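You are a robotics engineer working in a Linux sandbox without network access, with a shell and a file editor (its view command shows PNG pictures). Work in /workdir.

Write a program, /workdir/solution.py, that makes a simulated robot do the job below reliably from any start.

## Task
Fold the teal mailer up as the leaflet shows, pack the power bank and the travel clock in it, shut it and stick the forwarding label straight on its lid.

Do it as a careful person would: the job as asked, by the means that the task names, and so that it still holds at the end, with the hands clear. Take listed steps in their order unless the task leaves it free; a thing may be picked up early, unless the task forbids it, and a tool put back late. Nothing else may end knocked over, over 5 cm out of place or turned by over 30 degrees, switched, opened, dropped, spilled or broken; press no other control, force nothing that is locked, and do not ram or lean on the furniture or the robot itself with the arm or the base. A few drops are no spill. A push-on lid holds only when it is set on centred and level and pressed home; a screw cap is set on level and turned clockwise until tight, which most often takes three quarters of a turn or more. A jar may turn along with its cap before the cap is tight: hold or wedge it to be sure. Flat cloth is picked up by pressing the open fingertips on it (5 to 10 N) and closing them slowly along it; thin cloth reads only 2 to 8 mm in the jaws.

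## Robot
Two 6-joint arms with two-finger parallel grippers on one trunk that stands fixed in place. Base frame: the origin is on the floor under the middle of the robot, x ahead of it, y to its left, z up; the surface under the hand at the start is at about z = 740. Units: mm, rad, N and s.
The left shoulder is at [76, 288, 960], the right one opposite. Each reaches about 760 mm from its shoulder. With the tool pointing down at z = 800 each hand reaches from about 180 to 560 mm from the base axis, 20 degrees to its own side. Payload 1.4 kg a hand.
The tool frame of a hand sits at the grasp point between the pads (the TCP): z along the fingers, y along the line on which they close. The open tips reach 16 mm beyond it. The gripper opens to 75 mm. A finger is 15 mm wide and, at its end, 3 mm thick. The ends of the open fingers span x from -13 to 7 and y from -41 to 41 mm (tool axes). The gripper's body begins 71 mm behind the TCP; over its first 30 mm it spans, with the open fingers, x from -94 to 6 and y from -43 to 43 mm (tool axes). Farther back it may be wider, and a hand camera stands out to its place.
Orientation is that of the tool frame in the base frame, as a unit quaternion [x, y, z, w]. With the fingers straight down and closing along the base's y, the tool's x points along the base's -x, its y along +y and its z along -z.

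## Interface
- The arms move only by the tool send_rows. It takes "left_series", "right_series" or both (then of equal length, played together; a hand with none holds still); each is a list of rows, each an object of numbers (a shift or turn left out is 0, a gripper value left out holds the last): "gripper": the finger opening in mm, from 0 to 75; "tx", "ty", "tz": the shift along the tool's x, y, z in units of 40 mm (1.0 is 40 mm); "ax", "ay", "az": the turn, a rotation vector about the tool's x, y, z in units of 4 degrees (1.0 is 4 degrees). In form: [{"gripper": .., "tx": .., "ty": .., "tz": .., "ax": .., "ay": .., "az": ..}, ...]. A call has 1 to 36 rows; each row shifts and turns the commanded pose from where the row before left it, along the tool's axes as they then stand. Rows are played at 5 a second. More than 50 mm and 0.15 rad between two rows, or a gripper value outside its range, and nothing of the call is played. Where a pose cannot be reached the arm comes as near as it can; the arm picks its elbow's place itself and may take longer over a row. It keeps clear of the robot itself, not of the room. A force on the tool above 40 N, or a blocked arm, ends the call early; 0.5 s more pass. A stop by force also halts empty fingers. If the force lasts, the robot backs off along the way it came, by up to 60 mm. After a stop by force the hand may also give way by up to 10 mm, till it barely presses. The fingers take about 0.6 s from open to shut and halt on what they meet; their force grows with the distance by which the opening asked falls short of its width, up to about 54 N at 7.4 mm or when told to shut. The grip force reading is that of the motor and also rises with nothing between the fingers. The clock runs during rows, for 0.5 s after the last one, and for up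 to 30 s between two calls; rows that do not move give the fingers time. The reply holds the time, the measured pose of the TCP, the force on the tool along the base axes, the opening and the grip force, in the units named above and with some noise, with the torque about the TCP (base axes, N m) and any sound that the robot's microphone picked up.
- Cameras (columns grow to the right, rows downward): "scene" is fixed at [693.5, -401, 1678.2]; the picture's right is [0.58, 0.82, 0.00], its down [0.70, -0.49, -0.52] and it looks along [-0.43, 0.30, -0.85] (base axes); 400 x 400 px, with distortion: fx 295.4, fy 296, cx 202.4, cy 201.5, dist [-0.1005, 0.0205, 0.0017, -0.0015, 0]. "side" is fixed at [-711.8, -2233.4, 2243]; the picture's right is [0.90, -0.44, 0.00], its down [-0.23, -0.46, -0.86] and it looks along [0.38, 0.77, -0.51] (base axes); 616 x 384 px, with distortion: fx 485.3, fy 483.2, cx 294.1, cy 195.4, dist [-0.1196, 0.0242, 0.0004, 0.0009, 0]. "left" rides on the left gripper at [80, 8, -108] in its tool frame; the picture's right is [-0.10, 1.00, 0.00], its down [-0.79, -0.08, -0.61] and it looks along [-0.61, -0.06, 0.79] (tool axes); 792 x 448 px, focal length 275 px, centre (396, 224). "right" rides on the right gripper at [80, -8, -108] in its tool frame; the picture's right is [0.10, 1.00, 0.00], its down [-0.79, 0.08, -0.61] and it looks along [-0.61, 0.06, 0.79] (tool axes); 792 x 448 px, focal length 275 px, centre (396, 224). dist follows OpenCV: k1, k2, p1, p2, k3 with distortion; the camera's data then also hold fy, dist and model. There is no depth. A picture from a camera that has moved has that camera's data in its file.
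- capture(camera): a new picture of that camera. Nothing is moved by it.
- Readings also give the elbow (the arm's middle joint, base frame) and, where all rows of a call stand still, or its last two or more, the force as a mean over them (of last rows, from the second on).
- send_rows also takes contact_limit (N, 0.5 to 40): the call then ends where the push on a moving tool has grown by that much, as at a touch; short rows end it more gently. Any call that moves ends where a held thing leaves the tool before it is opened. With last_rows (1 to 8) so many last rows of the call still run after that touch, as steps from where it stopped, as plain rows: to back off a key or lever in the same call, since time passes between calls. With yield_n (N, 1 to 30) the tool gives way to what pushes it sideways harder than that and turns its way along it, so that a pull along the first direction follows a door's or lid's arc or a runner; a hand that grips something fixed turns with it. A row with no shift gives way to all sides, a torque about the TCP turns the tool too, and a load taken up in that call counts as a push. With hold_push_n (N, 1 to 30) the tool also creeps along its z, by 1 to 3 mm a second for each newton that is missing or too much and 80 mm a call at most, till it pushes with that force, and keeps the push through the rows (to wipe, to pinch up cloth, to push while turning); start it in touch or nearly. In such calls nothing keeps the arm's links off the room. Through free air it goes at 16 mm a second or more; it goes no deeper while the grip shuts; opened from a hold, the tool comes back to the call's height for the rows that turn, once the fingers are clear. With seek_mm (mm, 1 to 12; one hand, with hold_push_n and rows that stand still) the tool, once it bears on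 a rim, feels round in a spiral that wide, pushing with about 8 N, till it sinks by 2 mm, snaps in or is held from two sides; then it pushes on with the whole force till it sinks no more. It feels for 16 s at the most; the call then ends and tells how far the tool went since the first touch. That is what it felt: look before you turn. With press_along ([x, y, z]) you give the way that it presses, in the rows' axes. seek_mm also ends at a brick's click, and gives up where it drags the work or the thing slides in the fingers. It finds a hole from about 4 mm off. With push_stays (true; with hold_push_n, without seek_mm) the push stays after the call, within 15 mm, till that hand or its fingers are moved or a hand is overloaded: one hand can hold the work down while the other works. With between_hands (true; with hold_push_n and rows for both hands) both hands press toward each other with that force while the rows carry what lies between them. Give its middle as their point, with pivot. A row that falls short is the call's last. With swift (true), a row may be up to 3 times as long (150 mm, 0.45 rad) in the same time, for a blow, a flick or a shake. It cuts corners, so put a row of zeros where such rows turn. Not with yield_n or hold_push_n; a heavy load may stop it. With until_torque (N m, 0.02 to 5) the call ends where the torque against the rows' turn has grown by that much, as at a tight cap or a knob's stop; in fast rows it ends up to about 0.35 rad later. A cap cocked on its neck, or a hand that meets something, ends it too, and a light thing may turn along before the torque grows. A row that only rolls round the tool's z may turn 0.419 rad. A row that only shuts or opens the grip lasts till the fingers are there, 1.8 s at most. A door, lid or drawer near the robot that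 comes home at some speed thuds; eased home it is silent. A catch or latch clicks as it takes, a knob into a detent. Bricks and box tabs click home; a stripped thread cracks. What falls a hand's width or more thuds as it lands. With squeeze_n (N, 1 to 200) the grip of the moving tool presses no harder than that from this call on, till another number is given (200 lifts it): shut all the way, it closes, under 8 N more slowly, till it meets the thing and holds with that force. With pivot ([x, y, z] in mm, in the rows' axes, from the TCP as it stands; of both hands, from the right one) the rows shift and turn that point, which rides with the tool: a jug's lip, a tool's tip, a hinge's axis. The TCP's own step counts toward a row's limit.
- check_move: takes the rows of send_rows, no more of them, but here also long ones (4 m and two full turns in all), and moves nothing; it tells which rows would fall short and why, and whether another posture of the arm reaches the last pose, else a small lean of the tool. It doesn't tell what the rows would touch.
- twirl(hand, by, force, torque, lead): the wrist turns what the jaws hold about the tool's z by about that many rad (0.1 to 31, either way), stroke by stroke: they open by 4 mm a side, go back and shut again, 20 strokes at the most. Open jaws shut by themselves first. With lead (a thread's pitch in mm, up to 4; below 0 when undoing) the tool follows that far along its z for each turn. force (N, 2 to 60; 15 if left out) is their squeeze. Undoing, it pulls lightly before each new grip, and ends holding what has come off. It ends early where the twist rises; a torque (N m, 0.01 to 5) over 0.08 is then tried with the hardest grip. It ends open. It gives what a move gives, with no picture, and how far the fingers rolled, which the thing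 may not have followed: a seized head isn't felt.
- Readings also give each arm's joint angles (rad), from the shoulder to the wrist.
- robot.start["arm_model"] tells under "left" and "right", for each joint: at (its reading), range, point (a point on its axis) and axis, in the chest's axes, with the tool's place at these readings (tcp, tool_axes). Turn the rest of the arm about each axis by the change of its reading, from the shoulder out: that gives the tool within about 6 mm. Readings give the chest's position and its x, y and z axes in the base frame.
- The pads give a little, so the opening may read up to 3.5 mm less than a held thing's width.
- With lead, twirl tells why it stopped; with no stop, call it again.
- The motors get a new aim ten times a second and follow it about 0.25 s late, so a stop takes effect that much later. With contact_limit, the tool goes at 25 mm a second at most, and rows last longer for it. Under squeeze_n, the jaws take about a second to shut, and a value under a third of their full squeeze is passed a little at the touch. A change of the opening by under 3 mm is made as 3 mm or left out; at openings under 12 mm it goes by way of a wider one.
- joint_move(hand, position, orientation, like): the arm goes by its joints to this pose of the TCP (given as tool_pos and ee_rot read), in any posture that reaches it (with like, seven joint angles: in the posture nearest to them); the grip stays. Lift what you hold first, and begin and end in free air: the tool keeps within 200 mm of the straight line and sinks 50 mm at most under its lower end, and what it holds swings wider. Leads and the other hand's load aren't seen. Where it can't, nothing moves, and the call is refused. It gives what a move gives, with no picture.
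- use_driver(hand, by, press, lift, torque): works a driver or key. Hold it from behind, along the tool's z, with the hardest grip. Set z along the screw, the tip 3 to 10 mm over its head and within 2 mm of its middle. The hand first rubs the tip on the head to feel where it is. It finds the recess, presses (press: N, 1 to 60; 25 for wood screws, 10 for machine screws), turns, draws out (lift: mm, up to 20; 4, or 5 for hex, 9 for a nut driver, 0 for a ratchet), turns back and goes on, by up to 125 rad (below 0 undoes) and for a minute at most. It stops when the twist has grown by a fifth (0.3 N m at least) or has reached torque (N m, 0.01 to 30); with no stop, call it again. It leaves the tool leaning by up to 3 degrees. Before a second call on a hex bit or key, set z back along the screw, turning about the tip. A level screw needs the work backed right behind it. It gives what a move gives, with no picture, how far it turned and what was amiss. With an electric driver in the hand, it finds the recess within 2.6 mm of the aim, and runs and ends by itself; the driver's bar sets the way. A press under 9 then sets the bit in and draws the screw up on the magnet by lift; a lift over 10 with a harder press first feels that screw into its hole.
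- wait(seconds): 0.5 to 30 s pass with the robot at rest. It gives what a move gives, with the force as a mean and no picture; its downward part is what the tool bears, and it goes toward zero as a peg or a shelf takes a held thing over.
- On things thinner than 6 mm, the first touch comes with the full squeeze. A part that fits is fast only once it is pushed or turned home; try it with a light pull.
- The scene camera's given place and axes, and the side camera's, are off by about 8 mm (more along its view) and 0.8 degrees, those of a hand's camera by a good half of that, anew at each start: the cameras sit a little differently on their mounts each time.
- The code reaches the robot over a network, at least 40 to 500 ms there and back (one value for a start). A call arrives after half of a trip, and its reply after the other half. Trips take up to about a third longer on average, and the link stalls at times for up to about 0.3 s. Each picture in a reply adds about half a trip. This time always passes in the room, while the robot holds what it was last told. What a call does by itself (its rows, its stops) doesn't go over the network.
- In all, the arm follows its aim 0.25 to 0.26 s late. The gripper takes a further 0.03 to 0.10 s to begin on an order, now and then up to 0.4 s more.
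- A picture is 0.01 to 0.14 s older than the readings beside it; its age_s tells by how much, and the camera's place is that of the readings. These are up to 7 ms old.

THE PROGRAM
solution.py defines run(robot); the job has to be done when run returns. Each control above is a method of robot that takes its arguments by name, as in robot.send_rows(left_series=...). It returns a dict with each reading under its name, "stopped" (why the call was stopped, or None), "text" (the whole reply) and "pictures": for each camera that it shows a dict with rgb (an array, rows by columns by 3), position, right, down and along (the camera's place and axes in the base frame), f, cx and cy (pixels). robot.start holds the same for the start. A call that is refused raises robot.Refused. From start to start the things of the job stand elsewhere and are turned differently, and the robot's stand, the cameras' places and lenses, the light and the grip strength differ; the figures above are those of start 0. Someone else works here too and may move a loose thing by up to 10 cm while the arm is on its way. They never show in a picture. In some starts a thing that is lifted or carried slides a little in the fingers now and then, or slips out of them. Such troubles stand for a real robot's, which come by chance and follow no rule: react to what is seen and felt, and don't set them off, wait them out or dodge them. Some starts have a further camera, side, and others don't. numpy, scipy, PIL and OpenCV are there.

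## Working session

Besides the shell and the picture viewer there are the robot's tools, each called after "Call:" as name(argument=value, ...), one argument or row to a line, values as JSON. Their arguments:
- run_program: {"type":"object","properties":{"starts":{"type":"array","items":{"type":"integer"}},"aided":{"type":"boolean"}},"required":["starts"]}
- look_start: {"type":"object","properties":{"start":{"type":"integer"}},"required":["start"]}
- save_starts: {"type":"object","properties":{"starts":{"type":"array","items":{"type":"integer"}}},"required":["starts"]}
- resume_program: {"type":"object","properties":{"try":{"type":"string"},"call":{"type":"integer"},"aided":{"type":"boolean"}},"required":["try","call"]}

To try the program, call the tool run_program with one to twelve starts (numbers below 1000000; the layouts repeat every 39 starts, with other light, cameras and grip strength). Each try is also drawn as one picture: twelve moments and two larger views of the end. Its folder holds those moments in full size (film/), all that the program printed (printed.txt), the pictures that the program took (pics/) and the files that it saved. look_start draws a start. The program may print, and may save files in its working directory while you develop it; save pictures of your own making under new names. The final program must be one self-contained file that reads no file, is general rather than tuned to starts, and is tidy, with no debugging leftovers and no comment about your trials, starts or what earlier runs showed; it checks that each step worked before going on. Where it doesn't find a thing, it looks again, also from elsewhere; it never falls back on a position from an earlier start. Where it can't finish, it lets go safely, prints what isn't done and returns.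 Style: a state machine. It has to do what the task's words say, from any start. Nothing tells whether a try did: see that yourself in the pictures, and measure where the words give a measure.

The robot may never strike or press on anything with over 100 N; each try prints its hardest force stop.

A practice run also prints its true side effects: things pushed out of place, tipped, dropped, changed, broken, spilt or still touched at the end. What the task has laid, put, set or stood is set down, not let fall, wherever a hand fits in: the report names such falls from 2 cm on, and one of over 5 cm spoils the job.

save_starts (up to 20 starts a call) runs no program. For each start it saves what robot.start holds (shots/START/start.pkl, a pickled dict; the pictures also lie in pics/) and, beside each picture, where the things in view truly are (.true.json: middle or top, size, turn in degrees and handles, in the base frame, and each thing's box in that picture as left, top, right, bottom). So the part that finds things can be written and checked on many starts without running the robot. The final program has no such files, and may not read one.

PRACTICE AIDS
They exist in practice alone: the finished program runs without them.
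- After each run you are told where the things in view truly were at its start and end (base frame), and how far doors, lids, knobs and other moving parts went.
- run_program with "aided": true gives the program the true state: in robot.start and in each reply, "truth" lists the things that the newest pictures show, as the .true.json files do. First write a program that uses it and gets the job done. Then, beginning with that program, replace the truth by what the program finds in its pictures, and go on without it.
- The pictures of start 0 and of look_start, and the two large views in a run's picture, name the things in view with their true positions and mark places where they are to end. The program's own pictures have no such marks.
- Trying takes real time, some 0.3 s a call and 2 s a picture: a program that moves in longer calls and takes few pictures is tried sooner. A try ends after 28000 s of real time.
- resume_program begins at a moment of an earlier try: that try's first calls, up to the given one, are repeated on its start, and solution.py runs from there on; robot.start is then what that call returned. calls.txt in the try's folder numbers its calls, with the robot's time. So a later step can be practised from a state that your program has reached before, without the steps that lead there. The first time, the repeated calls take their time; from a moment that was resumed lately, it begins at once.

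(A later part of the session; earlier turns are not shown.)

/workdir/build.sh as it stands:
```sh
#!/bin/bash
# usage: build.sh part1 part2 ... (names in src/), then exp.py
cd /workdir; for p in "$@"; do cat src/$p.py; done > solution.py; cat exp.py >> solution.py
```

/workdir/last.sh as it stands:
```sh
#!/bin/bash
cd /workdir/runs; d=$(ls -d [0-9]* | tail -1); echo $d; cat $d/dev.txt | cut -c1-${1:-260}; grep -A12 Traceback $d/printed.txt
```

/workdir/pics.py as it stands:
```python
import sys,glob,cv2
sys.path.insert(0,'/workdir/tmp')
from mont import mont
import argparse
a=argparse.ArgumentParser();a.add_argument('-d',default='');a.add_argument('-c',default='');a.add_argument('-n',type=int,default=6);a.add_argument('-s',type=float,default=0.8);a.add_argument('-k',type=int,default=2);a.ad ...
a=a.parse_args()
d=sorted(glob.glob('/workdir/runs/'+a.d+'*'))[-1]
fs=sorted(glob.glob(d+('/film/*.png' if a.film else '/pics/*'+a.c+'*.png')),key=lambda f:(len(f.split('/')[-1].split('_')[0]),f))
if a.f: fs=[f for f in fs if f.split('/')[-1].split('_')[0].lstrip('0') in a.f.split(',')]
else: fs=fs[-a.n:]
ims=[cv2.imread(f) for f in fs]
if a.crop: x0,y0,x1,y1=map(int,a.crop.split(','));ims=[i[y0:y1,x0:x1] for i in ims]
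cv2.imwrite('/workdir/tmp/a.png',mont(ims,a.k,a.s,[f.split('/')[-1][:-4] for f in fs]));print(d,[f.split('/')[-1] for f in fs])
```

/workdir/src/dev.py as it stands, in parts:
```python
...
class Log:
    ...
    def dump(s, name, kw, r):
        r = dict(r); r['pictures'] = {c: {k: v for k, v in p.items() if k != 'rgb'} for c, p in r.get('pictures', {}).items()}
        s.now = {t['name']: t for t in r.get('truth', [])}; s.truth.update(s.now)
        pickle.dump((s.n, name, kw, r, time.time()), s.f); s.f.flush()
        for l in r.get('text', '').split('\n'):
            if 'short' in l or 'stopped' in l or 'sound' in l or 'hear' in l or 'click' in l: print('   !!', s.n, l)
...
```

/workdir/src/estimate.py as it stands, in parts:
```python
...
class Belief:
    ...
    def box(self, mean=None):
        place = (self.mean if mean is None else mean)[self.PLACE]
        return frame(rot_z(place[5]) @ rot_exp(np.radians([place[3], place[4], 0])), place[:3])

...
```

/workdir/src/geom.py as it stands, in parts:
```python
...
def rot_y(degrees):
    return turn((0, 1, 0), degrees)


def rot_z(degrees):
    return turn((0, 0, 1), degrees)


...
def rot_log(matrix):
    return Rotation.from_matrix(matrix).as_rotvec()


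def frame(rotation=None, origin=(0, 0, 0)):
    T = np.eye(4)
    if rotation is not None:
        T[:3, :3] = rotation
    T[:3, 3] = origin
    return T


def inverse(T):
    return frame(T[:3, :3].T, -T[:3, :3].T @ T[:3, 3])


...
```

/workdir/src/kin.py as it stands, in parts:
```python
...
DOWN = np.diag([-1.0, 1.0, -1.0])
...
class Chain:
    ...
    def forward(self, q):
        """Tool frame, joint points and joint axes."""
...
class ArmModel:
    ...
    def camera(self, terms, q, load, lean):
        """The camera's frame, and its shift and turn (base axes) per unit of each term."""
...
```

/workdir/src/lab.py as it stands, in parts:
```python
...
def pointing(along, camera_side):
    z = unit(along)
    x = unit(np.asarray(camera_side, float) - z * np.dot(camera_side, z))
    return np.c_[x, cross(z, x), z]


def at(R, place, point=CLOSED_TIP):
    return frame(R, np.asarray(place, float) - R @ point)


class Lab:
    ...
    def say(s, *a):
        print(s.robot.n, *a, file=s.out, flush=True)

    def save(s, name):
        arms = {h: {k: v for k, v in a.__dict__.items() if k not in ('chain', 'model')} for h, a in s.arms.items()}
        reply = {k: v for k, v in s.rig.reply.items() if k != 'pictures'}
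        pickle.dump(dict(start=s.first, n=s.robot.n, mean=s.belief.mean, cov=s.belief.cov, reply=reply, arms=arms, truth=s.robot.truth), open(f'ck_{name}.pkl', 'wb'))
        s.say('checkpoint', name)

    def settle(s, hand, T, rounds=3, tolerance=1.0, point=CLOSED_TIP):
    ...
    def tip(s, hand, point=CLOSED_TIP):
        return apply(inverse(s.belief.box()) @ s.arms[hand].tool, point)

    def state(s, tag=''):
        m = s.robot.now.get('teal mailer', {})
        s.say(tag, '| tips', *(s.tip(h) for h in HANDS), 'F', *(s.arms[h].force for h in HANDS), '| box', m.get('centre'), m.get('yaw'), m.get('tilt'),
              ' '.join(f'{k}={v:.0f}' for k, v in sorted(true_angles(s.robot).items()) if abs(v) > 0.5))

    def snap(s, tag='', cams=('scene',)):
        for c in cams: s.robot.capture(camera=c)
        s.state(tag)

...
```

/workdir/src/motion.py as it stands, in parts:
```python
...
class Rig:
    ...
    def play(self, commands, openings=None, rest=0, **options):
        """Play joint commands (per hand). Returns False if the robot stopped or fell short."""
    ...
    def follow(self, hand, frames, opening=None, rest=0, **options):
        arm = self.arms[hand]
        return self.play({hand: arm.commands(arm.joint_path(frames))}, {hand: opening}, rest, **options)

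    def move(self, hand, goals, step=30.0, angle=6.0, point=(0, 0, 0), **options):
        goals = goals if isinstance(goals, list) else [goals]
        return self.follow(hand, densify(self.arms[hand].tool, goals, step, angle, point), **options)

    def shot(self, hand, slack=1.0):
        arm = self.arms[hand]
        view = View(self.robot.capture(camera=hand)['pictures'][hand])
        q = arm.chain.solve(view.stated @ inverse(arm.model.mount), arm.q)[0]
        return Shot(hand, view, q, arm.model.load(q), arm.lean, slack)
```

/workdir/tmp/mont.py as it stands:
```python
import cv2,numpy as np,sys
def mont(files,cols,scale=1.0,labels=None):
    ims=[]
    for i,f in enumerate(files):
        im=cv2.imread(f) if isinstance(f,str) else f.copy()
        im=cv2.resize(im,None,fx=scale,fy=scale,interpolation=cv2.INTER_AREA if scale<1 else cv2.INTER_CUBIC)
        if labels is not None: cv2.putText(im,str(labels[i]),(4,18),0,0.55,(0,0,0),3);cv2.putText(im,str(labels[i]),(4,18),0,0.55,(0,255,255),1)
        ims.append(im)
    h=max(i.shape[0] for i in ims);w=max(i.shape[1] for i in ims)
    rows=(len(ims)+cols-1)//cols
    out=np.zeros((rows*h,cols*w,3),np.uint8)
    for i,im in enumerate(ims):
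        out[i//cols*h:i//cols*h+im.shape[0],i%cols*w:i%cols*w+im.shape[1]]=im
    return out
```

```bash
cd /workdir; ./last.sh; python3 pics.py -c left -n 6 --crop 200,100,600,300 -s 1.5
```

```text
015_start3
38 resumed | tips [-287.2 -223.8  205.3] [23.7 15.3  1.3] F [ 0.5 -0.9 -1.1] [-7.7 -4.2  3.7] | box [459.0, 49.0, 741.0] -90.0 0 
42 4.86826971004484
43 above [-226.     1.     7.9] | tips [-201.3    1.1   12.2] [23.4 16.3  1.2] F [-3.3  0.9 -2. ] [-7.1 -3.9  3.2] | box [459.0, 49.0, 741.0] -90.0 0 
44 down 5 [-224.9    1.7    4.5] | tips [-200.3    1.8    8.8] [23.3 16.2  1.2] F [-1.5  1.   2.3] [-6.2 -4.1  4.2] | box [460.0, 50.0, 741.0] -90.0 0 
45 down 1 [-225.1    1.6   -0.5] | tips [-200.4    1.8    3.9] [23.3 16.4  1.2] F [-1.1 -0.5  1.2] [-7.4 -4.9  3.9] | box [460.0, 50.0, 741.0] -89.0 0 
46 down -3 [-224.9    1.9   -1.7] | tips [-200.3    2.     2.6] [23.2 16.3  1.2] F [-1.8  1.1  3.6] [-6.3 -2.4  3.4] | box [460.0, 50.0, 741.0] -89.0 0 
47 down -5 [-224.9    2.    -1.8] | tips [-200.3    2.1    2.5] [23.1 16.4  1.2] F [-2.7  0.9  4.6] [-6.3 -3.6  4. ] | box [460.0, 50.0, 741.0] -89.0 0 
49 drag 18 [-224.9    2.    -1.8] | tips [-200.2    2.1    2.5] [19.1 18.6  1.3] F [-2.2  0.8  4.1] [-6.4 -5.8  2.7] | box [461.0, 52.0, 741.0] -90.0 0 
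51 drag 12 [-225.1    2.    -1.9] | tips [-200.5    2.1    2.4] [17.5 19.2  1. ] F [-2.5  0.6  4.3] [-6.9 -7.5  4.5] | box [461.0, 53.0, 741.0] -90.0 0 
53 drag 6 [-225.1    2.    -1.9] | tips [-200.5    2.1    2.4] [12.8 19.   1.4] F [-2.1  0.1  4.1] [-7.4 -8.1  4.6] | box [461.0, 53.0, 741.0] -90.0 0 
55 drag 0 [-225.1    2.    -1.8] | tips [-200.5    2.1    2.5] [ 7.5 18.7  1.5] F [-2.6 -1.   4.5] [-6.9 -6.6  3.3] | box [461.0, 53.0, 741.0] -90.0 0 
55 checkpoint met
56 lift -216 -3 [-225.     1.8   -2. ] | tips [-200.3    2.1    1.9] [ 6.4 18.4  1.2] F [-7.5  2.3  2. ] [-4.6 -4.9  3.1] | box [461.0, 53.0, 741.0] -90.0 0 
57 lift -212 -2 [-224.6    1.6   -2.3] | tips [-199.9    1.9    1.6] [ 6.2 18.4  1.1] F [ 3.5  4.  -1.9] [-5.  -5.8  3.1] | box [461.0, 53.0, 741.0] -90.0 0 
58 lift -212 0 [-224.5    1.3   -2.6] | tips [-199.8    1.6    1.2] [ 6.1 18.5  1.1] F [ 3.6  3.9 -1.5] [-4.3 -6.5  3.8] | box [461.0, 53.0, 741.0] -90.0 0 
59 lift -212 2 [-224.5    1.4   -2.4] | tips [-199.8    1.7    1.3] [ 6.  18.5  1. ] F [ 2.1  3.  -1.7] [-4.4 -5.3  3.9] | box [461.0, 53.0, 741.0] -90.0 0 
60 lift -212 4 [-224.3    0.9   -1. ] | tips [-199.6    1.3    2.8] [ 6.  18.4  1. ] F [ 2.4  2.9 -2.7] [-5.8 -5.6  3.6] | box [461.0, 53.0, 741.0] -90.0 0 outerL=1
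61 lift -212 7 [-224.3    0.9    0.5] | tips [-199.6    1.2    4.2] [ 5.9 18.4  1. ] F [ 0.6  2.8 -2.4] [-4.5 -5.2  4.2] | box [461.0, 53.0, 741.0] -90.0 0 outerL=1
62 pic | tips [-199.6    1.2    4.2] [ 5.9 18.4  1. ] F [ 0.6  2.8 -2.4] [-4.5 -5.2  4.2] | box [461.0, 53.0, 741.0] -90.0 0 outerL=1
63 lift -212 12 [-224.2    0.4    5.9] | tips [-199.5    0.8    9.6] [ 5.9 18.4  1. ] F [ 0.6  2.2 -3. ] [-4.9 -5.5  3.9] | box [461.0, 53.0, 741.0] -90.0 0 innerL=1 outerL=3 topL=1
64 lift -210 18 [-223.5    0.5   11.6] | tips [-198.8    0.8   15.4] [ 5.9 18.4  1. ] F [-1.   2.3 -3. ] [-4.6 -5.1  3.8] | box [461.0, 53.0, 741.0] -90.0 0 innerL=2 outerL=4 topL=2
65 lift -206 25 [-222.2    0.3   18.7] | tips [-197.5    0.6   22.4] [ 5.6 18.4  1.2] F [-0.5  4.8 -2.6] [-3.8 -5.8  4.4] | box [461.0, 53.0, 741.0] -90.0 0 innerL=4 outerL=5 topL=4
66 pic | tips [-197.5    0.6   22.4] [ 5.6 18.4  1.2] F [-0.5  4.8 -2.6] [-3.8 -5.8  4.4] | box [461.0, 53.0, 741.0] -90.0 0 innerL=4 outerL=5 topL=4
67 lift -198 32 [-218.4    0.7   27.6] | tips [-193.6    1.    30.8] [ 5.5 18.3  1.3] F [ 0.   3.9 -0.9] [-4.1 -6.4  3.3] | box [461.0, 52.0, 742.0] -90.0 0 innerL=7 outerL=6 topL=8
68 lift -185 38 [-184.2    5.    34.2] | tips [-159.6    4.8   38.4] [ 4.7 17.9  1.5] F [ 3.1 -0.8 -1.4] [-2.6 -4.7  4.9] | box [461.0, 49.0, 741.0] -90.0 0 
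69 lift -165 40 [-164.1    4.    37.1] | tips [-139.5    3.8   41.5] [ 3.5 17.5  1.3] F [ 0.4 -0.5 -2.5] [-2.6 -3.   2.8] | box [461.0, 50.0, 741.0] -90.0 0 
70 pic | tips [-139.5    3.8   41.5] [ 3.5 17.5  1.3] F [ 0.4 -0.5 -2.5] [-2.6 -3.   2.8] | box [461.0, 50.0, 741.0] -90.0 0 
70 checkpoint up
72 released | tips [-209.1    4.8   40.2] [ 3.2 17.4  1.3] F [ 6.6 -0.6 -1.2] [-2.  -3.5  3.9] | box [461.0, 50.0, 741.0] -90.0 0 
74 later | tips [-209.1    4.8   40.2] [ 3.2 17.4  1.3] F [ 6.6 -0.6 -1.2] [-2.  -3.5  3.9] | box [461.0, 51.0, 741.0] -90.0 0 
/workdir/runs/015_start3 ['068_left.png', '070_left.png', '078_left.png', '083_left.png', '088_left.png', '090_left.png']
```

View /workdir/tmp/a.png

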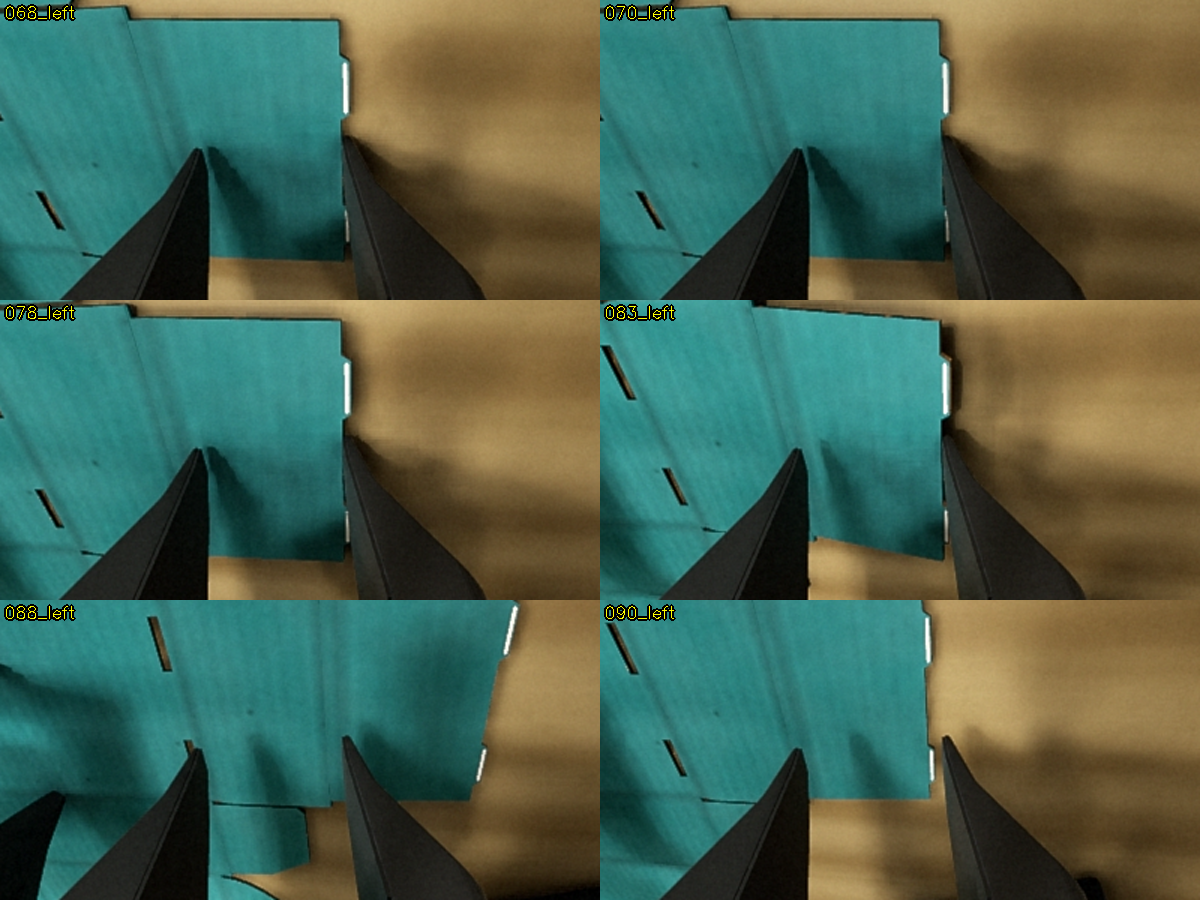

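```bash
cd /workdir; cat > exp.py <<'E'


def run(robot):
    L = Lab(robot, '/workdir/runs/008_start3/ck_cal.pkl'); rig = L.rig; arm = L.arms['left']
    L.snap('resumed')
    def hand(y, z, tilt, w):
        t = np.radians(tilt)
        R = pointing([0.0, -np.sin(t), -np.cos(t)], [-1, 0, 0])
        s = np.sign(R[1, 1])
        return L.belief.box() @ at(R, [-60, y, z], np.array([0, s * w / 2, 16]))
    def tips():
        return [L.tip('left', np.array([0, s * arm.width / 2, 16])) for s in (-1, 1)]
    Y = -47; tilt = -1.5
    rig.move('left', [hand(Y, 80, tilt, 75), hand(Y, 10, tilt, 75)], opening=75, rest=2); L.say(L.settle('left', hand(Y, 10, tilt, 75))); L.snap('above', ('left',))
    for z in (5, 1, -5, -12):
        rig.follow('left', [hand(Y, z, tilt, 75)], rest=2); L.state(f'down {z} {tips()}')
    for k in range(4):
        a, b = tips(); err = (a[2] - b[2]) + 2.2
        if abs(err) < 0.3: break
        tilt -= np.degrees(err / 75) * 0.8
        rig.follow('left', [hand(Y, -12, tilt, 75)], rest=2); L.state(f'tilt {tilt} {tips()}')
    L.snap('pic', ('left',)); L.save('pressed')
    rig.follow('left', [hand(Y, -12, tilt, 70)], opening=0, rest=8, squeeze_n=5); L.snap(f'close {arm.width} {tips()}', ('left',))
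    L.save('closed')
    for tilt in (1, 4, 8, 14, 20, 26):
        rig.follow('left', [hand(Y, -12, tilt, arm.width)], rest=1); L.state(f'roll {tilt} {arm.width} {tips()}')
        if tilt in (8, 20): L.snap('pic', ('left',))
    L.save('rolled')
    L.robot.wait(seconds=5); L.snap(f'later {arm.width}', ('left',))
    rig.play({'left': []}, {'left': 75}, rest=4); L.snap('open', ('left',))
E
./build.sh geom kin model edges estimate motion dev lab; python3 -c "import solution"
```

```text
(no output)
```

Call:
resume_program(
  try="008_start3",
  call=28,
  aided=true,
)

```text
start 3: the program crashed; ended at 81 s after 19 calls; force stops 0; side effects: parcel front is still touched; picture: runs/016_start3/film.png
truly, at the start (base frame, mm): teal mailer middle [458.0, 48.0, 741.0], turned -90.0 degrees; power bank middle [457.0, -260.0, 748.0], turned -92.0 degrees; teal mailer inside top [462.0, 48.0, 743.0], turned -90.0 degrees; travel clock middle [588.0, -161.0, 749.0], turned -71.0 degrees; forwarding label middle [588.0, 305.0, 815.0], turned -66.0 degrees; teal mailer left front ear middle [371.0, 157.0, 741.0], turned to -0.0 degrees (shut 90.0, open 0.0); teal mailer front wall middle [371.0, 47.0, 741.0], turned to 0.0 degrees (shut 90.0, open 0.0); teal mailer left outer wall middle [457.0, 168.0, 741.0], turned to -0.0 degrees (shut 90.0, open 0.0); teal mailer left wall top middle [457.0, 203.0, 741.0], turned to -0.0 degrees (shut 90.0, open 0.0); teal mailer left inner wall middle [457.0, 237.0, 741.0], turned to 0.0 degrees (shut 90.0, open 0.0); teal mailer right front ear middle [373.0, -63.0, 741.0], turned to -0.0 degrees (shut 90.0, open 0.0); teal mailer left back ear middle [544.0, 159.0, 741.0], turned to 0.0 degrees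 (shut 90.0, open 0.0); teal mailer right outer wall middle [459.0, -72.0, 741.0], turned to -0.0 degrees (shut 90.0, open 0.0); teal mailer back wall middle [546.0, 49.0, 741.0], turned to -0.0 degrees (shut 90.0, open 0.0); teal mailer right wall top middle [460.0, -107.0, 741.0], turned to -0.0 degrees (shut 90.0, open 0.0); teal mailer right back ear middle [546.0, -61.0, 741.0], turned to -0.0 degrees (shut 90.0, open 0.0)
truly, at the end (base frame, mm): teal mailer middle [469.0, 46.0, 742.0], turned -89.0 degrees; power bank middle [457.0, -260.0, 748.0], turned -92.0 degrees; teal mailer inside top [473.0, 46.0, 743.0], turned -89.0 degrees; travel clock middle [588.0, -161.0, 749.0], turned -71.0 degrees; forwarding label middle [588.0, 305.0, 815.0], turned -66.0 degrees; teal mailer left front ear middle [381.0, 155.0, 742.0], turned to 0.0 degrees (shut 90.0, open 0.0); teal mailer front wall middle [381.0, 45.0, 741.0], turned to 0.0 degrees (shut 90.0, open 0.0); teal mailer left outer wall middle [467.0, 166.0, 742.0], turned to 0.0 degrees (shut 90.0, open 0.0); teal mailer left wall top middle [467.0, 201.0, 742.0], turned to -0.0 degrees (shut 90.0, open 0.0); teal mailer left inner wall middle [467.0, 235.0, 742.0], turned to -0.0 degrees (shut 90.0, open 0.0); teal mailer left back ear middle [554.0, 157.0, 742.0], turned to 0.0 degrees (shut 90.0, open 0.0); teal mailer back wall middle [557.0, 47.0, 742.0], turned to -0.0 degrees (shut 90.0, open 0.0); teal mailer right front ear middle [383.0, -65.0, 742.0], turned to 0.0 degrees (shut 90.0, open 0.0); teal mailer right outer wall middle [470.0, -74.0, 742.0], turned to 0.0 degrees (shut 90.0, open 0.0); teal mailer right wall top middle [470.0, -109.0, 742.0], turned to 0.0 degrees (shut 90.0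, open 0.0); teal mailer right back ear middle [556.0, -63.0, 742.0], turned to 0.0 degrees (shut 90.0, open 0.0)
truly, parts that move: teal mailer left front ear turns from 90 (shut) to 0 (open) degrees: -0 at the start, -0 to -0 on the way, 0 at the end; teal mailer front wall turns from 90 (shut) to 0 (open) degrees: 0 at the start, 0 to 0.7 on the way, 0 at the end; teal mailer left outer wall turns from 90 (shut) to 0 (open) degrees: -0 at the start, -0 to 0.2 on the way, 0 at the end; teal mailer left wall top turns from 90 (shut) to 0 (open) degrees: -0 at the start, -0 to -0 on the way, -0 at the end; teal mailer left inner wall turns from 90 (shut) to 0 (open) degrees: 0 at the start, 0 to 0 on the way, -0 at the end; teal mailer right front ear turns from 90 (shut) to 0 (open) degrees: -0 at the start, -0 to -0 on the way, 0 at the end; teal mailer left back ear turns from 90 (shut) to 0 (open) degrees: 0 at the start, 0 to 0 on the way, 0 at the end; teal mailer right outer wall turns from 90 (shut) to 0 (open) degrees: -0 at the start, -0 to -0 on the way, 0 at the end
Traceback (most recent call last):
  File "solution.py", line 857, in run
    rig.follow('left', [hand(Y, -12, tilt, arm.width)], rest=1); L.state(f'roll {tilt} {arm.width} {tips()}')
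    ~~~~~~~~~~^^^^^^^^^^^^^^^^^^^^^^^^^^^^^^^^^^^^^^^^^^^^^^^^^
  File "solution.py", line 690, in follow
    return self.play({hand: arm.commands(arm.joint_path(frames))}, {hand: opening}, rest, **options)
                                         ~~~~~~~~~~~~~~^^^^^^^^
  File "solution.py", line 622, in joint_path
    raise Unreachable(f'the {self.hand} hand cannot reach {np.round(T[:3, 3])}')
<run_path>.Unreachable: the left hand cannot reach [427.  92. 744.]
```

```bash
cd /workdir; ./last.sh; python3 pics.py -c left -n 6 --crop 200,100,600,300 -s 1.5
```

```text
016_start3
29 resumed | tips [-287.1 -224.1  204.5] [ 378.7 -232.3  203.3] F [ 0.5  0.8 -1.1] [ 2.3 -0.4  2.5] | box [458.0, 48.0, 741.0] -90.0 0 
31 0.3782849553663373
32 above | tips [-60.2 -84.2   9. ] [ 379.4 -235.   203.4] F [-1.8  2.   0.1] [2.5 0.4 0.9] | box [458.0, 48.0, 741.0] -90.0 0 
33 down 5 [array([ -61.8, -122.1,    3.6]), array([-62. , -47. ,   5.8])] | tips [-61.9 -84.6   4.7] [ 379.4 -235.1  203.4] F [-1.  -0.5  2.1] [3.4 0.3 1.2] | box [458.0, 48.0, 741.0] -90.0 0 
34 down 1 [array([ -60.9, -121.9,   -0.4]), array([-61.1, -46.8,   1.6])] | tips [-61.  -84.4   0.6] [ 379.4 -235.2  203.4] F [-1.4  1.7  0.9] [2.8 0.1 1.5] | box [458.0, 48.0, 741.0] -90.0 0 
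35 down -5 [array([ -60. , -120.5,   -1.8]), array([-60.1, -45.4,   0.5])] | tips [-60.1 -82.9  -0.6] [ 379.4 -235.4  203.3] F [ 0.4 -0.4  4. ] [2.5 0.7 0.8] | box [458.0, 48.0, 741.0] -90.0 0 
36 down -12 [array([ -59.4, -120.9,   -2.5]), array([-59.4, -46.2,   0.4])] | tips [-59.4 -83.6  -1.1] [ 379.5 -235.4  203.3] F [-1.9  0.6  6.8] [1.9 0.1 0.3] | box [458.0, 48.0, 741.0] -90.0 0 
37 tilt -1.077472409262892 [array([ -59.3, -121.3,   -3.1]), array([-59.3, -46.5,  -0.6])] | tips [-59.3 -83.9  -1.9] [ 379.5 -235.5  203.3] F [-5.8  1.8  6.4] [ 2.  -0.4  0.9] | box [458.0, 48.0, 741.0] -90.0 0 
38 pic | tips [-59.3 -83.9  -1.9] [ 379.5 -235.5  203.3] F [-5.8  1.8  6.4] [ 2.  -0.4  0.9] | box [458.0, 48.0, 741.0] -90.0 0 
38 checkpoint pressed
40 close 50.5 [array([ -57.9, -107.7,   -1. ]), array([-57.8, -57.2,  -0.1])] | tips [-57.9 -82.4  -0.6] [ 379.5 -235.7  203.1] F [-4.5  1.4  6.8] [ 3.  -0.2  0.2] | box [465.0, 46.0, 742.0] -90.0 0 front=1
40 checkpoint closed
41 roll 1 36.5 [array([-58.1, -94.9,   1. ]), array([-58. , -58.4,  -0.1])] | tips [-58.  -76.6   0.4] [ 379.5 -235.8  203.1] F [-5.3  0.9  6.9] [ 1.9 -0.2  0.5] | box [465.0, 46.0, 742.0] -90.0 0 
42 roll 4 11.3 [array([-57.5, -72.8,   0.7]), array([-57.5, -61.5,  -0.1])] | tips [-57.5 -67.1   0.3] [ 379.5 -235.8  203. ] F [-3.3 -0.4  4.1] [ 1.6 -0.3  0.6] | box [463.0, 46.0, 742.0] -90.0 0 
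43 roll 8 0.0 [array([-57.7, -60.2,  -0.4]), array([-57.7, -60.2,  -0.4])] | tips [-57.7 -60.2  -0.4] [ 379.5 -235.9  203. ] F [-6.4  1.5  5.2] [ 2.3 -0.1  0.3] | box [464.0, 46.0, 742.0] -90.0 0 
44 pic | tips [-57.7 -60.2  -0.4] [ 379.5 -235.9  203. ] F [-6.4  1.5  5.2] [ 2.3 -0.1  0.3] | box [464.0, 46.0, 742.0] -90.0 0 
45 roll 14 0.0 [array([-57.5, -57.7,  -0.4]), array([-57.5, -57.7,  -0.4])] | tips [-57.5 -57.7  -0.4] [ 379.5 -235.9  203. ] F [-7.   2.5  5. ] [ 1.2 -0.6  1.7] | box [466.0, 46.0, 742.0] -90.0 0 
46 roll 20 0.0 [array([-57.1, -53.1,   0.3]), array([-57.1, -53.1,   0.3])] | tips [-57.1 -53.1   0.3] [ 379.5 -236.   203. ] F [-4.6  1.   2.7] [ 2.  -0.3  0.4] | box [469.0, 46.0, 742.0] -89.0 0 
47 pic | tips [-57.1 -53.1   0.3] [ 379.5 -236.   203. ] F [-4.6  1.   2.7] [ 2.  -0.3  0.4] | box [469.0, 46.0, 742.0] -89.0 0 
Traceback (most recent call last):
  File "solution.py", line 857, in run
    rig.follow('left', [hand(Y, -12, tilt, arm.width)], rest=1); L.state(f'roll {tilt} {arm.width} {tips()}')
    ~~~~~~~~~~^^^^^^^^^^^^^^^^^^^^^^^^^^^^^^^^^^^^^^^^^^^^^^^^^
  File "solution.py", line 690, in follow
    return self.play({hand: arm.commands(arm.joint_path(frames))}, {hand: opening}, rest, **options)
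                                         ~~~~~~~~~~~~~~^^^^^^^^
  File "solution.py", line 622, in joint_path
    raise Unreachable(f'the {self.hand} hand cannot reach {np.round(T[:3, 3])}')
/workdir/runs/016_start3 ['042_left.png', '049_left.png', '052_left.png', '056_left.png', '060_left.png']
```

View /workdir/tmp/a.png

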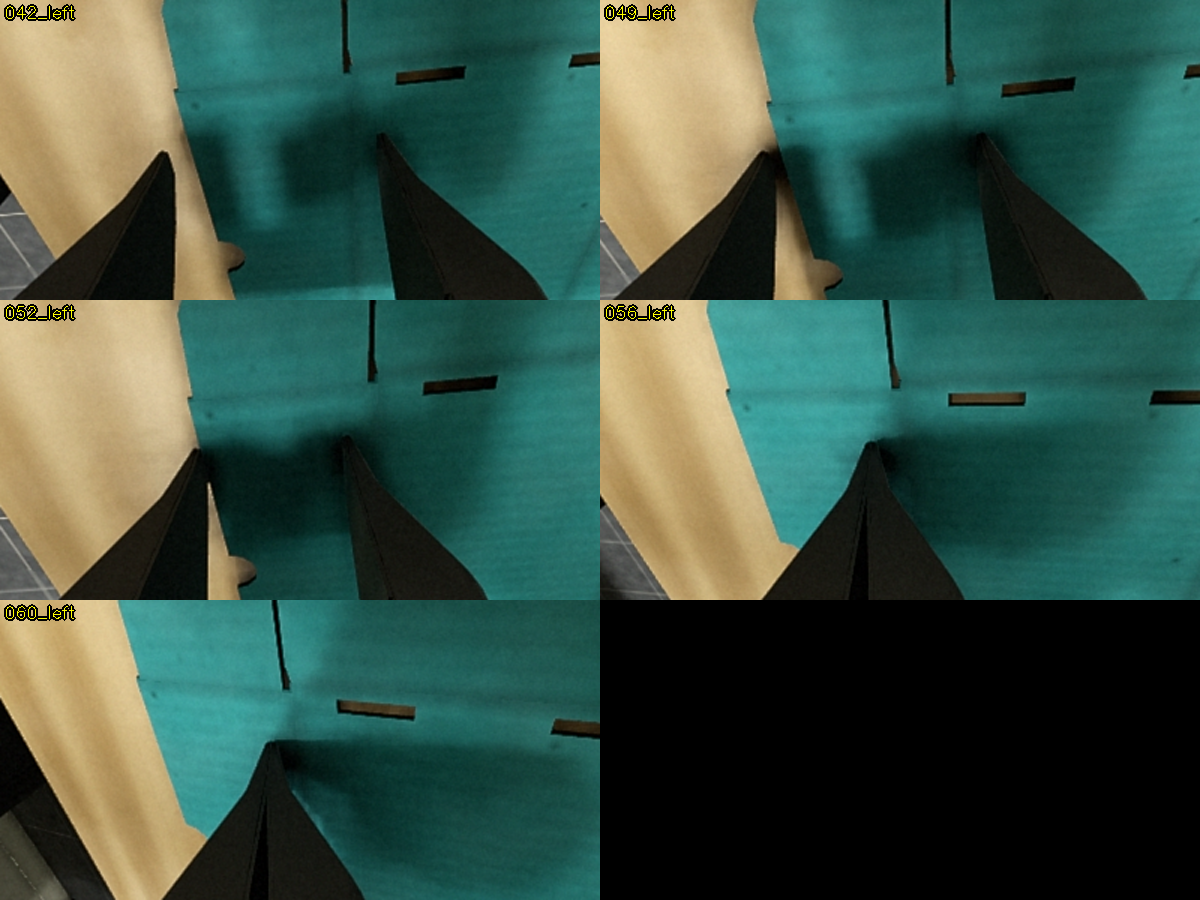

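```bash
cd /workdir; cat > exp.py <<'E'


def run(robot):
    L = Lab(robot, '/workdir/runs/016_start3/ck_pressed.pkl'); rig = L.rig; arm = L.arms['left']
    L.snap('resumed', ('left',))
    def hand(y, z, tilt, w):
        t = np.radians(tilt)
        R = pointing([0.0, -np.sin(t), -np.cos(t)], [-1, 0, 0])
        s = np.sign(R[1, 1])
        return L.belief.box() @ at(R, [-60, y, z], np.array([0, s * w / 2, 16]))
    def tips():
        return [L.tip('left', np.array([0, s * arm.width / 2, 16])) for s in (-1, 1)]
    Y = -47; tilt = -1.0; Z = -32
    rig.follow('left', [hand(Y, Z, tilt, 75)], rest=2); L.state(f'down {tips()}')
    for k in range(4):
        a, b = tips(); err = (a[2] - b[2]) + 2.2
        if abs(err) < 0.3: break
        tilt -= np.degrees(err / 75) * 0.8
        rig.follow('left', [hand(Y, Z, tilt, 75)], rest=2); L.state(f'tilt {tilt} {tips()}')
    L.snap('pic', ('left',)); L.save('pressed')
    rig.follow('left', [hand(Y, Z, tilt, 70)], opening=0, rest=4, squeeze_n=5); L.snap(f'close {arm.width} {tips()}', ('left',))
    L.save('closed')
    for tilt in (1, 4, 8, 14, 20, 24):
        try: rig.follow('left', [hand(Y, Z, tilt, arm.width)], rest=1); L.state(f'roll {tilt} {arm.width} {tips()}')
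        except Unreachable: break
        if tilt in (8, 14): L.snap('pic', ('left',))
    L.save('rolled')
    L.robot.wait(seconds=5); L.snap(f'later {arm.width}', ('left',))
    rig.play({'left': []}, {'left': 75}, rest=4); L.snap('open', ('left',))
E
./build.sh geom kin model edges estimate motion dev lab; python3 -c "import solution"
```

```text
(no output)
```

Call:
resume_program(
  try="016_start3",
  call=38,
  aided=true,
)

```text
start 3: the program ran to its end; ended at 93 s after 18 calls; force stops 0; side effects: parcel is still touched; picture: runs/017_start3/film.png
truly, at the start (base frame, mm): teal mailer middle [458.0, 48.0, 741.0], turned -90.0 degrees; power bank middle [457.0, -260.0, 748.0], turned -92.0 degrees; teal mailer inside top [462.0, 48.0, 743.0], turned -90.0 degrees; travel clock middle [588.0, -161.0, 749.0], turned -71.0 degrees; forwarding label middle [588.0, 305.0, 815.0], turned -66.0 degrees; teal mailer left front ear middle [371.0, 157.0, 741.0], turned to -0.0 degrees (shut 90.0, open 0.0); teal mailer front wall middle [371.0, 47.0, 741.0], turned to 0.0 degrees (shut 90.0, open 0.0); teal mailer left outer wall middle [457.0, 168.0, 741.0], turned to -0.0 degrees (shut 90.0, open 0.0); teal mailer left wall top middle [457.0, 203.0, 741.0], turned to -0.0 degrees (shut 90.0, open 0.0); teal mailer left inner wall middle [457.0, 237.0, 741.0], turned to 0.0 degrees (shut 90.0, open 0.0); teal mailer right front ear middle [373.0, -63.0, 741.0], turned to -0.0 degrees (shut 90.0, open 0.0); teal mailer left back ear middle [544.0, 159.0, 741.0], turned to 0.0 degrees (shut 90.0, open 0.0); teal mailer right outer wall middle [459.0, -72.0, 741.0], turned to -0.0 degrees (shut 90.0, open 0.0); teal mailer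 back wall middle [546.0, 49.0, 741.0], turned to -0.0 degrees (shut 90.0, open 0.0); teal mailer right wall top middle [460.0, -107.0, 741.0], turned to -0.0 degrees (shut 90.0, open 0.0); teal mailer right back ear middle [546.0, -61.0, 741.0], turned to -0.0 degrees (shut 90.0, open 0.0)
truly, at the end (base frame, mm): teal mailer middle [447.0, 48.0, 742.0], turned -88.0 degrees; power bank middle [457.0, -260.0, 748.0], turned -92.0 degrees; teal mailer inside top [451.0, 48.0, 743.0], turned -88.0 degrees; travel clock middle [588.0, -161.0, 749.0], turned -71.0 degrees; forwarding label middle [588.0, 305.0, 815.0], turned -66.0 degrees; teal mailer left front ear middle [357.0, 155.0, 744.0], turned to 0.0 degrees (shut 90.0, open 0.0); teal mailer front wall middle [359.0, 45.0, 744.0], turned to 4.5 degrees (shut 90.0, open 0.0); teal mailer left outer wall middle [443.0, 168.0, 742.0], turned to 0.0 degrees (shut 90.0, open 0.0); teal mailer left wall top middle [442.0, 203.0, 742.0], turned to -0.0 degrees (shut 90.0, open 0.0); teal mailer left inner wall middle [441.0, 237.0, 742.0], turned to -0.0 degrees (shut 90.0, open 0.0); teal mailer right front ear middle [364.0, -64.0, 744.0], turned to -0.0 degrees (shut 90.0, open 0.0); teal mailer left back ear middle [530.0, 161.0, 742.0], turned to 0.0 degrees (shut 90.0, open 0.0); teal mailer back wall middle [535.0, 51.0, 742.0], turned to -0.0 degrees (shut 90.0, open 0.0); teal mailer right outer wall middle [451.0, -72.0, 742.0], turned to 0.0 degrees (shut 90.0, open 0.0); teal mailer right wall top middle [452.0, -107.0, 742.0], turned to -0.0 degrees (shut 90.0, open 0.0); teal mailer right back ear middle [537.0, -59.0, 742.0], turned to 0.0 degrees (shut 90.0, open 0.0)
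truly, parts that move: teal mailer left front ear turns from 90 (shut) to 0 (open) degrees: -0 at the start, -0 to -0 on the way, 0 at the end; teal mailer front wall turns from 90 (shut) to 0 (open) degrees: 0 at the start, 0 to 17.6 on the way, 4.5 at the end; teal mailer left outer wall turns from 90 (shut) to 0 (open) degrees: -0 at the start, -0 to -0 on the way, 0 at the end; teal mailer left wall top turns from 90 (shut) to 0 (open) degrees: -0 at the start, -0 to -0 on the way, -0 at the end; teal mailer left inner wall turns from 90 (shut) to 0 (open) degrees: 0 at the start, 0 to 0 on the way, -0 at the end; teal mailer right front ear turns from 90 (shut) to 0 (open) degrees: -0 at the start, -0 to -0 on the way, -0 at the end; teal mailer left back ear turns from 90 (shut) to 0 (open) degrees: 0 at the start, 0 to 0 on the way, 0 at the end; teal mailer right outer wall turns from 90 (shut) to 0 (open) degrees: -0 at the start, -0 to 0.1 on the way, 0 at the end
```

```bash
cd /workdir; ./last.sh; python3 pics.py -c left -n 6 --crop 200,100,600,300 -s 1.2 -k 3
```

```text
017_start3
39 resumed | tips [-59.3 -83.9  -1.9] [ 379.5 -235.5  203.3] F [-5.8  1.8  6.4] [ 2.  -0.4  0.9] | box [458.0, 48.0, 741.0] -90.0 0 
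40 down [array([ -59.2, -120.6,   -2.9]), array([-59.3, -46.1,  -0.4])] | tips [-59.3 -83.3  -1.6] [ 379.6 -235.6  203.1] F [-5.   0.1 18.5] [2.5 0.9 1.7] | box [458.0, 48.0, 741.0] -90.0 0 
41 tilt -0.8098702868400252 [array([ -59.3, -120.6,   -2.9]), array([-59.3, -46.1,  -0.5])] | tips [-59.3 -83.4  -1.7] [ 379.6 -235.6  203.1] F [-6.8 -0.1 19.3] [ 2.1 -1.1  0.7] | box [458.0, 48.0, 741.0] -90.0 0 
42 pic | tips [-59.3 -83.4  -1.7] [ 379.6 -235.6  203.1] F [-6.8 -0.1 19.3] [ 2.1 -1.1  0.7] | box [458.0, 48.0, 741.0] -90.0 0 
42 checkpoint pressed
44 close 69.3 [array([ -59.2, -115.5,   -3.2]), array([-59.2, -46.3,  -0.9])] | tips [-59.2 -80.9  -2. ] [ 379.6 -235.8  203.1] F [-8.   2.9 16.9] [1.7 0.2 0.4] | box [458.0, 48.0, 741.0] -90.0 0 front=1
44 checkpoint closed
45 roll 1 69.3 [array([ -59.1, -115.6,   -1.2]), array([-59. , -46.3,  -0.7])] | tips [-59.1 -80.9  -0.9] [ 379.7 -235.8  203.1] F [-7.9  1.  16.9] [2.1 0.3 0.8] | box [458.0, 48.0, 741.0] -90.0 0 front=2
46 roll 4 69.3 [array([ -59.5, -115.7,    2.3]), array([-59.5, -46.5,  -0.6])] | tips [-59.5 -81.1   0.9] [ 379.7 -235.9  203. ] F [-8.5  0.8 15.4] [1.8 0.7 1.2] | box [458.0, 48.0, 741.0] -90.0 0 front=5
47 roll 8 69.0 [array([ -59.7, -114.5,    7.9]), array([-59.6, -46. ,  -0.2])] | tips [-59.6 -80.3   3.8] [ 379.7 -235.9  203. ] F [-7.2  1.  15.3] [ 1.8  0.  -0.2] | box [458.0, 48.0, 741.0] -90.0 0 front=10
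48 pic | tips [-59.6 -80.3   3.8] [ 379.7 -235.9  203. ] F [-7.2  1.  15.3] [ 1.8  0.  -0.2] | box [458.0, 48.0, 741.0] -90.0 0 front=10
49 roll 14 68.7 [array([ -59.8, -113.2,   15.5]), array([-59.9, -46.3,  -0.1])] | tips [-59.8 -79.8   7.7] [ 379.7 -236.   203. ] F [-6.7  1.2 12.9] [ 2.4 -0.5  0.8] | box [458.0, 48.0, 741.0] -90.0 0 front=18
50 pic | tips [-59.8 -79.8   7.7] [ 379.7 -236.   203. ] F [-6.7  1.2 12.9] [ 2.4 -0.5  0.8] | box [458.0, 48.0, 741.0] -90.0 0 front=18
51 roll 20 53.4 [array([-59.5, -99.8,  17.8]), array([-60. , -49.3,   0.3])] | tips [-59.8 -74.5   9.1] [ 379.5 -235.8  203.2] F [-3.8  1.2 11. ] [1.  1.  0.1] | box [456.0, 48.0, 741.0] -89.0 0 front=4
52 roll 24 17.7 [array([-59. , -74.8,   7.7]), array([-59. , -58.5,   0.7])] | tips [-59.  -66.7   4.2] [ 379.5 -235.9  203.3] F [-4.3  1.5  7.9] [2.2 1.  0.6] | box [450.0, 48.0, 741.0] -89.0 0 front=4
52 checkpoint rolled
54 later 17.7 | tips [-59.  -66.7   4.2] [ 379.5 -235.9  203.3] F [-4.3  1.5  7.9] [2.2 1.  0.6] | box [447.0, 48.0, 742.0] -88.0 0 front=4
56 open | tips [-48.8 -82.9  10.8] [ 379.5 -236.3  203.2] F [-0.5 -2.  11.9] [1.5 0.4 0.3] | box [447.0, 48.0, 742.0] -88.0 0 front=4
/workdir/runs/017_start3 ['055_left.png', '057_left.png', '062_left.png', '064_left.png', '070_left.png', '072_left.png']
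```

View /workdir/tmp/a.png

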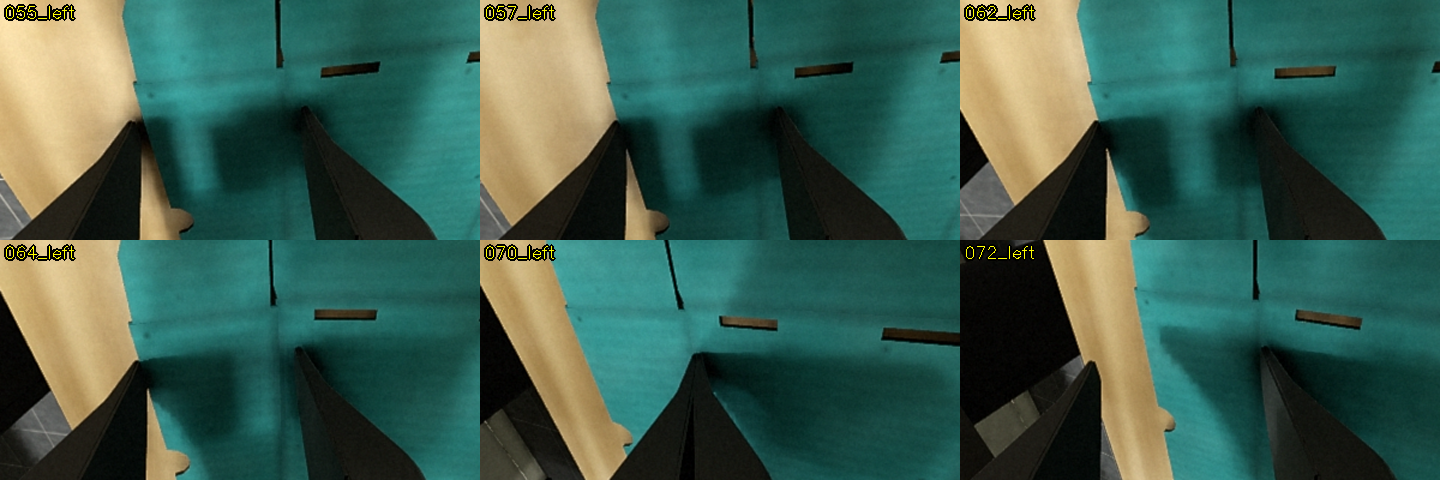

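```bash
cd /workdir
cat > exp.py <<'E'


def run(robot):
    L = Lab(robot, '/workdir/runs/008_start3/ck_cal.pkl'); rig = L.rig; A, B = L.arms['left'], L.arms['right']
    rng = np.random.default_rng(0); rec = []
    RB = rot_y(-45) @ DOWN
    for k, (roll, opening) in enumerate(((0, 75), (90, 75), (-90, 0), (0, 0))):
        rig.move('right', frame(rot_z(20) @ rot_y(-70) @ DOWN @ rot_z(roll), [520, -100, 900]), opening=opening, rest=3)
        if k == 0: rig.move('left', frame(pointing([0.1, -1, 0.35], [0, 0, -1]), [400, 120, 1000]), rest=3)
        s = rig.shot('left'); rec.append((L.belief.camera(s, L.belief.mean, np.zeros(6))[0], B.tool, B.chain.forward(B.q)[1], B.width))
    pickle.dump(rec, open('views.pkl', 'wb'))
    rig.move('left', frame(DOWN, [350, 250, 900])); rig.move('right', frame(DOWN, [380, -60, 830]), rest=2)
    T = frame(DOWN, [380, -40, 830]); step = inverse(A.command) @ T
    row = dict(zip(('tx', 'ty', 'tz', 'ax', 'ay', 'az'), map(float, np.r_[step[:3, 3] / 40, np.degrees(rot_log(step[:3, :3])) / 4])))
    t = time.time(); r = L.robot.check_move(left_series=[row]); L.say(time.time() - t, r['text'], r.keys())
    back = {k: -v for k, v in row.items()}
    t = time.time(); r = L.robot.check_move(left_series=[row, back, row, back]); L.say(time.time() - t, r['text'])
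    t = time.time(); r = L.robot.check_move(left_series=[row], right_series=[dict(ty=-1.0)]); L.say(time.time() - t, r['text'])
    L.save('probe')
E
./build.sh geom kin model edges estimate motion dev lab; python3 -c "import solution"
```

```text
(no output)
```

Call:
resume_program(
  try="008_start3",
  call=28,
)

```text
start 3: the program crashed; ended at 63 s after 1 calls; force stops 0; side effects: none; picture: runs/018_start3/film.png
truly, at the start (base frame, mm): teal mailer middle [458.0, 48.0, 741.0], turned -90.0 degrees; power bank middle [457.0, -260.0, 748.0], turned -92.0 degrees; teal mailer inside top [462.0, 48.0, 743.0], turned -90.0 degrees; travel clock middle [588.0, -161.0, 749.0], turned -71.0 degrees; forwarding label middle [588.0, 305.0, 815.0], turned -66.0 degrees; teal mailer left front ear middle [371.0, 157.0, 741.0], turned to -0.0 degrees (shut 90.0, open 0.0); teal mailer front wall middle [371.0, 47.0, 741.0], turned to 0.0 degrees (shut 90.0, open 0.0); teal mailer left outer wall middle [457.0, 168.0, 741.0], turned to -0.0 degrees (shut 90.0, open 0.0); teal mailer left wall top middle [457.0, 203.0, 741.0], turned to -0.0 degrees (shut 90.0, open 0.0); teal mailer left inner wall middle [457.0, 237.0, 741.0], turned to 0.0 degrees (shut 90.0, open 0.0); teal mailer right front ear middle [373.0, -63.0, 741.0], turned to -0.0 degrees (shut 90.0, open 0.0); teal mailer left back ear middle [544.0, 159.0, 741.0], turned to 0.0 degrees (shut 90.0, open 0.0); teal mailer right outer wall middle [459.0, -72.0, 741.0], turned to -0.0 degrees (shut 90.0, open 0.0); teal mailer back wall middle [546.0, 49.0, 741.0], turned to -0.0 degrees (shut 90.0, open 0.0); teal mailer right wall top middle [460.0, -107.0, 741.0], turned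 to -0.0 degrees (shut 90.0, open 0.0); teal mailer right back ear middle [546.0, -61.0, 741.0], turned to -0.0 degrees (shut 90.0, open 0.0)
truly, at the end (base frame, mm): teal mailer middle [458.0, 48.0, 741.0], turned -90.0 degrees; power bank middle [457.0, -260.0, 748.0], turned -92.0 degrees; teal mailer inside top [462.0, 48.0, 743.0], turned -90.0 degrees; travel clock middle [588.0, -161.0, 749.0], turned -71.0 degrees; forwarding label middle [588.0, 305.0, 815.0], turned -66.0 degrees; teal mailer right back ear middle [546.0, -61.0, 741.0], turned to -0.0 degrees (shut 90.0, open 0.0); teal mailer right outer wall middle [459.0, -72.0, 741.0], turned to -0.0 degrees (shut 90.0, open 0.0); teal mailer right wall top middle [460.0, -107.0, 741.0], turned to -0.0 degrees (shut 90.0, open 0.0); teal mailer right inner wall middle [460.0, -141.0, 741.0], turned to 0.0 degrees (shut 90.0, open 0.0); teal mailer right lid wing middle [634.0, -51.0, 741.0], turned to 0.0 degrees (shut 90.0, open 0.0); teal mailer back wall middle [546.0, 49.0, 741.0], turned to -0.0 degrees (shut 90.0, open 0.0); teal mailer right front ear middle [373.0, -63.0, 741.0], turned to -0.0 degrees (shut 90.0, open 0.0); teal mailer lid middle [633.0, 50.0, 741.0], turned to 0.0 degrees (shut 90.0, open 0.0); teal mailer front wall middle [371.0, 47.0, 741.0], turned to 0.0 degrees (shut 90.0, open 0.0); teal mailer tuck flap middle [715.0, 50.0, 741.0], turned to 0.0 degrees (shut 90.0, open 0.0); teal mailer left back ear middle [544.0, 159.0, 741.0], turned to 0.0 degrees (shut 90.0, open 0.0)
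truly, parts that move: teal mailer left front ear turns from 90 (shut) to 0 (open) degrees: -0 at the start, -0 to -0 on the way, -0 at the end; teal mailer front wall turns from 90 (shut) to 0 (open) degrees: 0 at the start, 0 to 0 on the way, 0 at the end; teal mailer left outer wall turns from 90 (shut) to 0 (open) degrees: -0 at the start, -0 to -0 on the way, -0 at the end; teal mailer left wall top turns from 90 (shut) to 0 (open) degrees: -0 at the start, -0 to -0 on the way, -0 at the end; teal mailer left inner wall turns from 90 (shut) to 0 (open) degrees: 0 at the start, 0 to 0 on the way, 0 at the end; teal mailer right front ear turns from 90 (shut) to 0 (open) degrees: -0 at the start, -0 to -0 on the way, -0 at the end; teal mailer left back ear turns from 90 (shut) to 0 (open) degrees: 0 at the start, 0 to 0 on the way, 0 at the end; teal mailer right outer wall turns from 90 (shut) to 0 (open) degrees: -0 at the start, -0 to -0 on the way, -0 at the end
Traceback (most recent call last):
  File "solution.py", line 840, in run
    if k == 0: rig.move('left', frame(pointing([0.1, -1, 0.35], [0, 0, -1]), [400, 120, 1000]), rest=3)
               ~~~~~~~~^^^^^^^^^^^^^^^^^^^^^^^^^^^^^^^^^^^^^^^^^^^^^^^^^^^^^^^^^^^^^^^^^^^^^^^^^^^^^^^^
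  File "solution.py", line 694, in move
    return self.follow(hand, densify(self.arms[hand].tool, goals, step, angle, point), **options)
           ~~~~~~~~~~~^^^^^^^^^^^^^^^^^^^^^^^^^^^^^^^^^^^^^^^^^^^^^^^^^^^^^^^^^^^^^^^^^^^^^^^^^^^
  File "solution.py", line 690, in follow
    return self.play({hand: arm.commands(arm.joint_path(frames))}, {hand: opening}, rest, **options)
                                         ~~~~~~~~~~~~~~^^^^^^^^
  File "solution.py", line 622, in joint_path
    raise Unreachable(f'the {self.hand} hand cannot reach {np.round(T[:3, 3])}')
<run_path>.Unreachable: the left hand cannot reach [378. 149. 995.]
```

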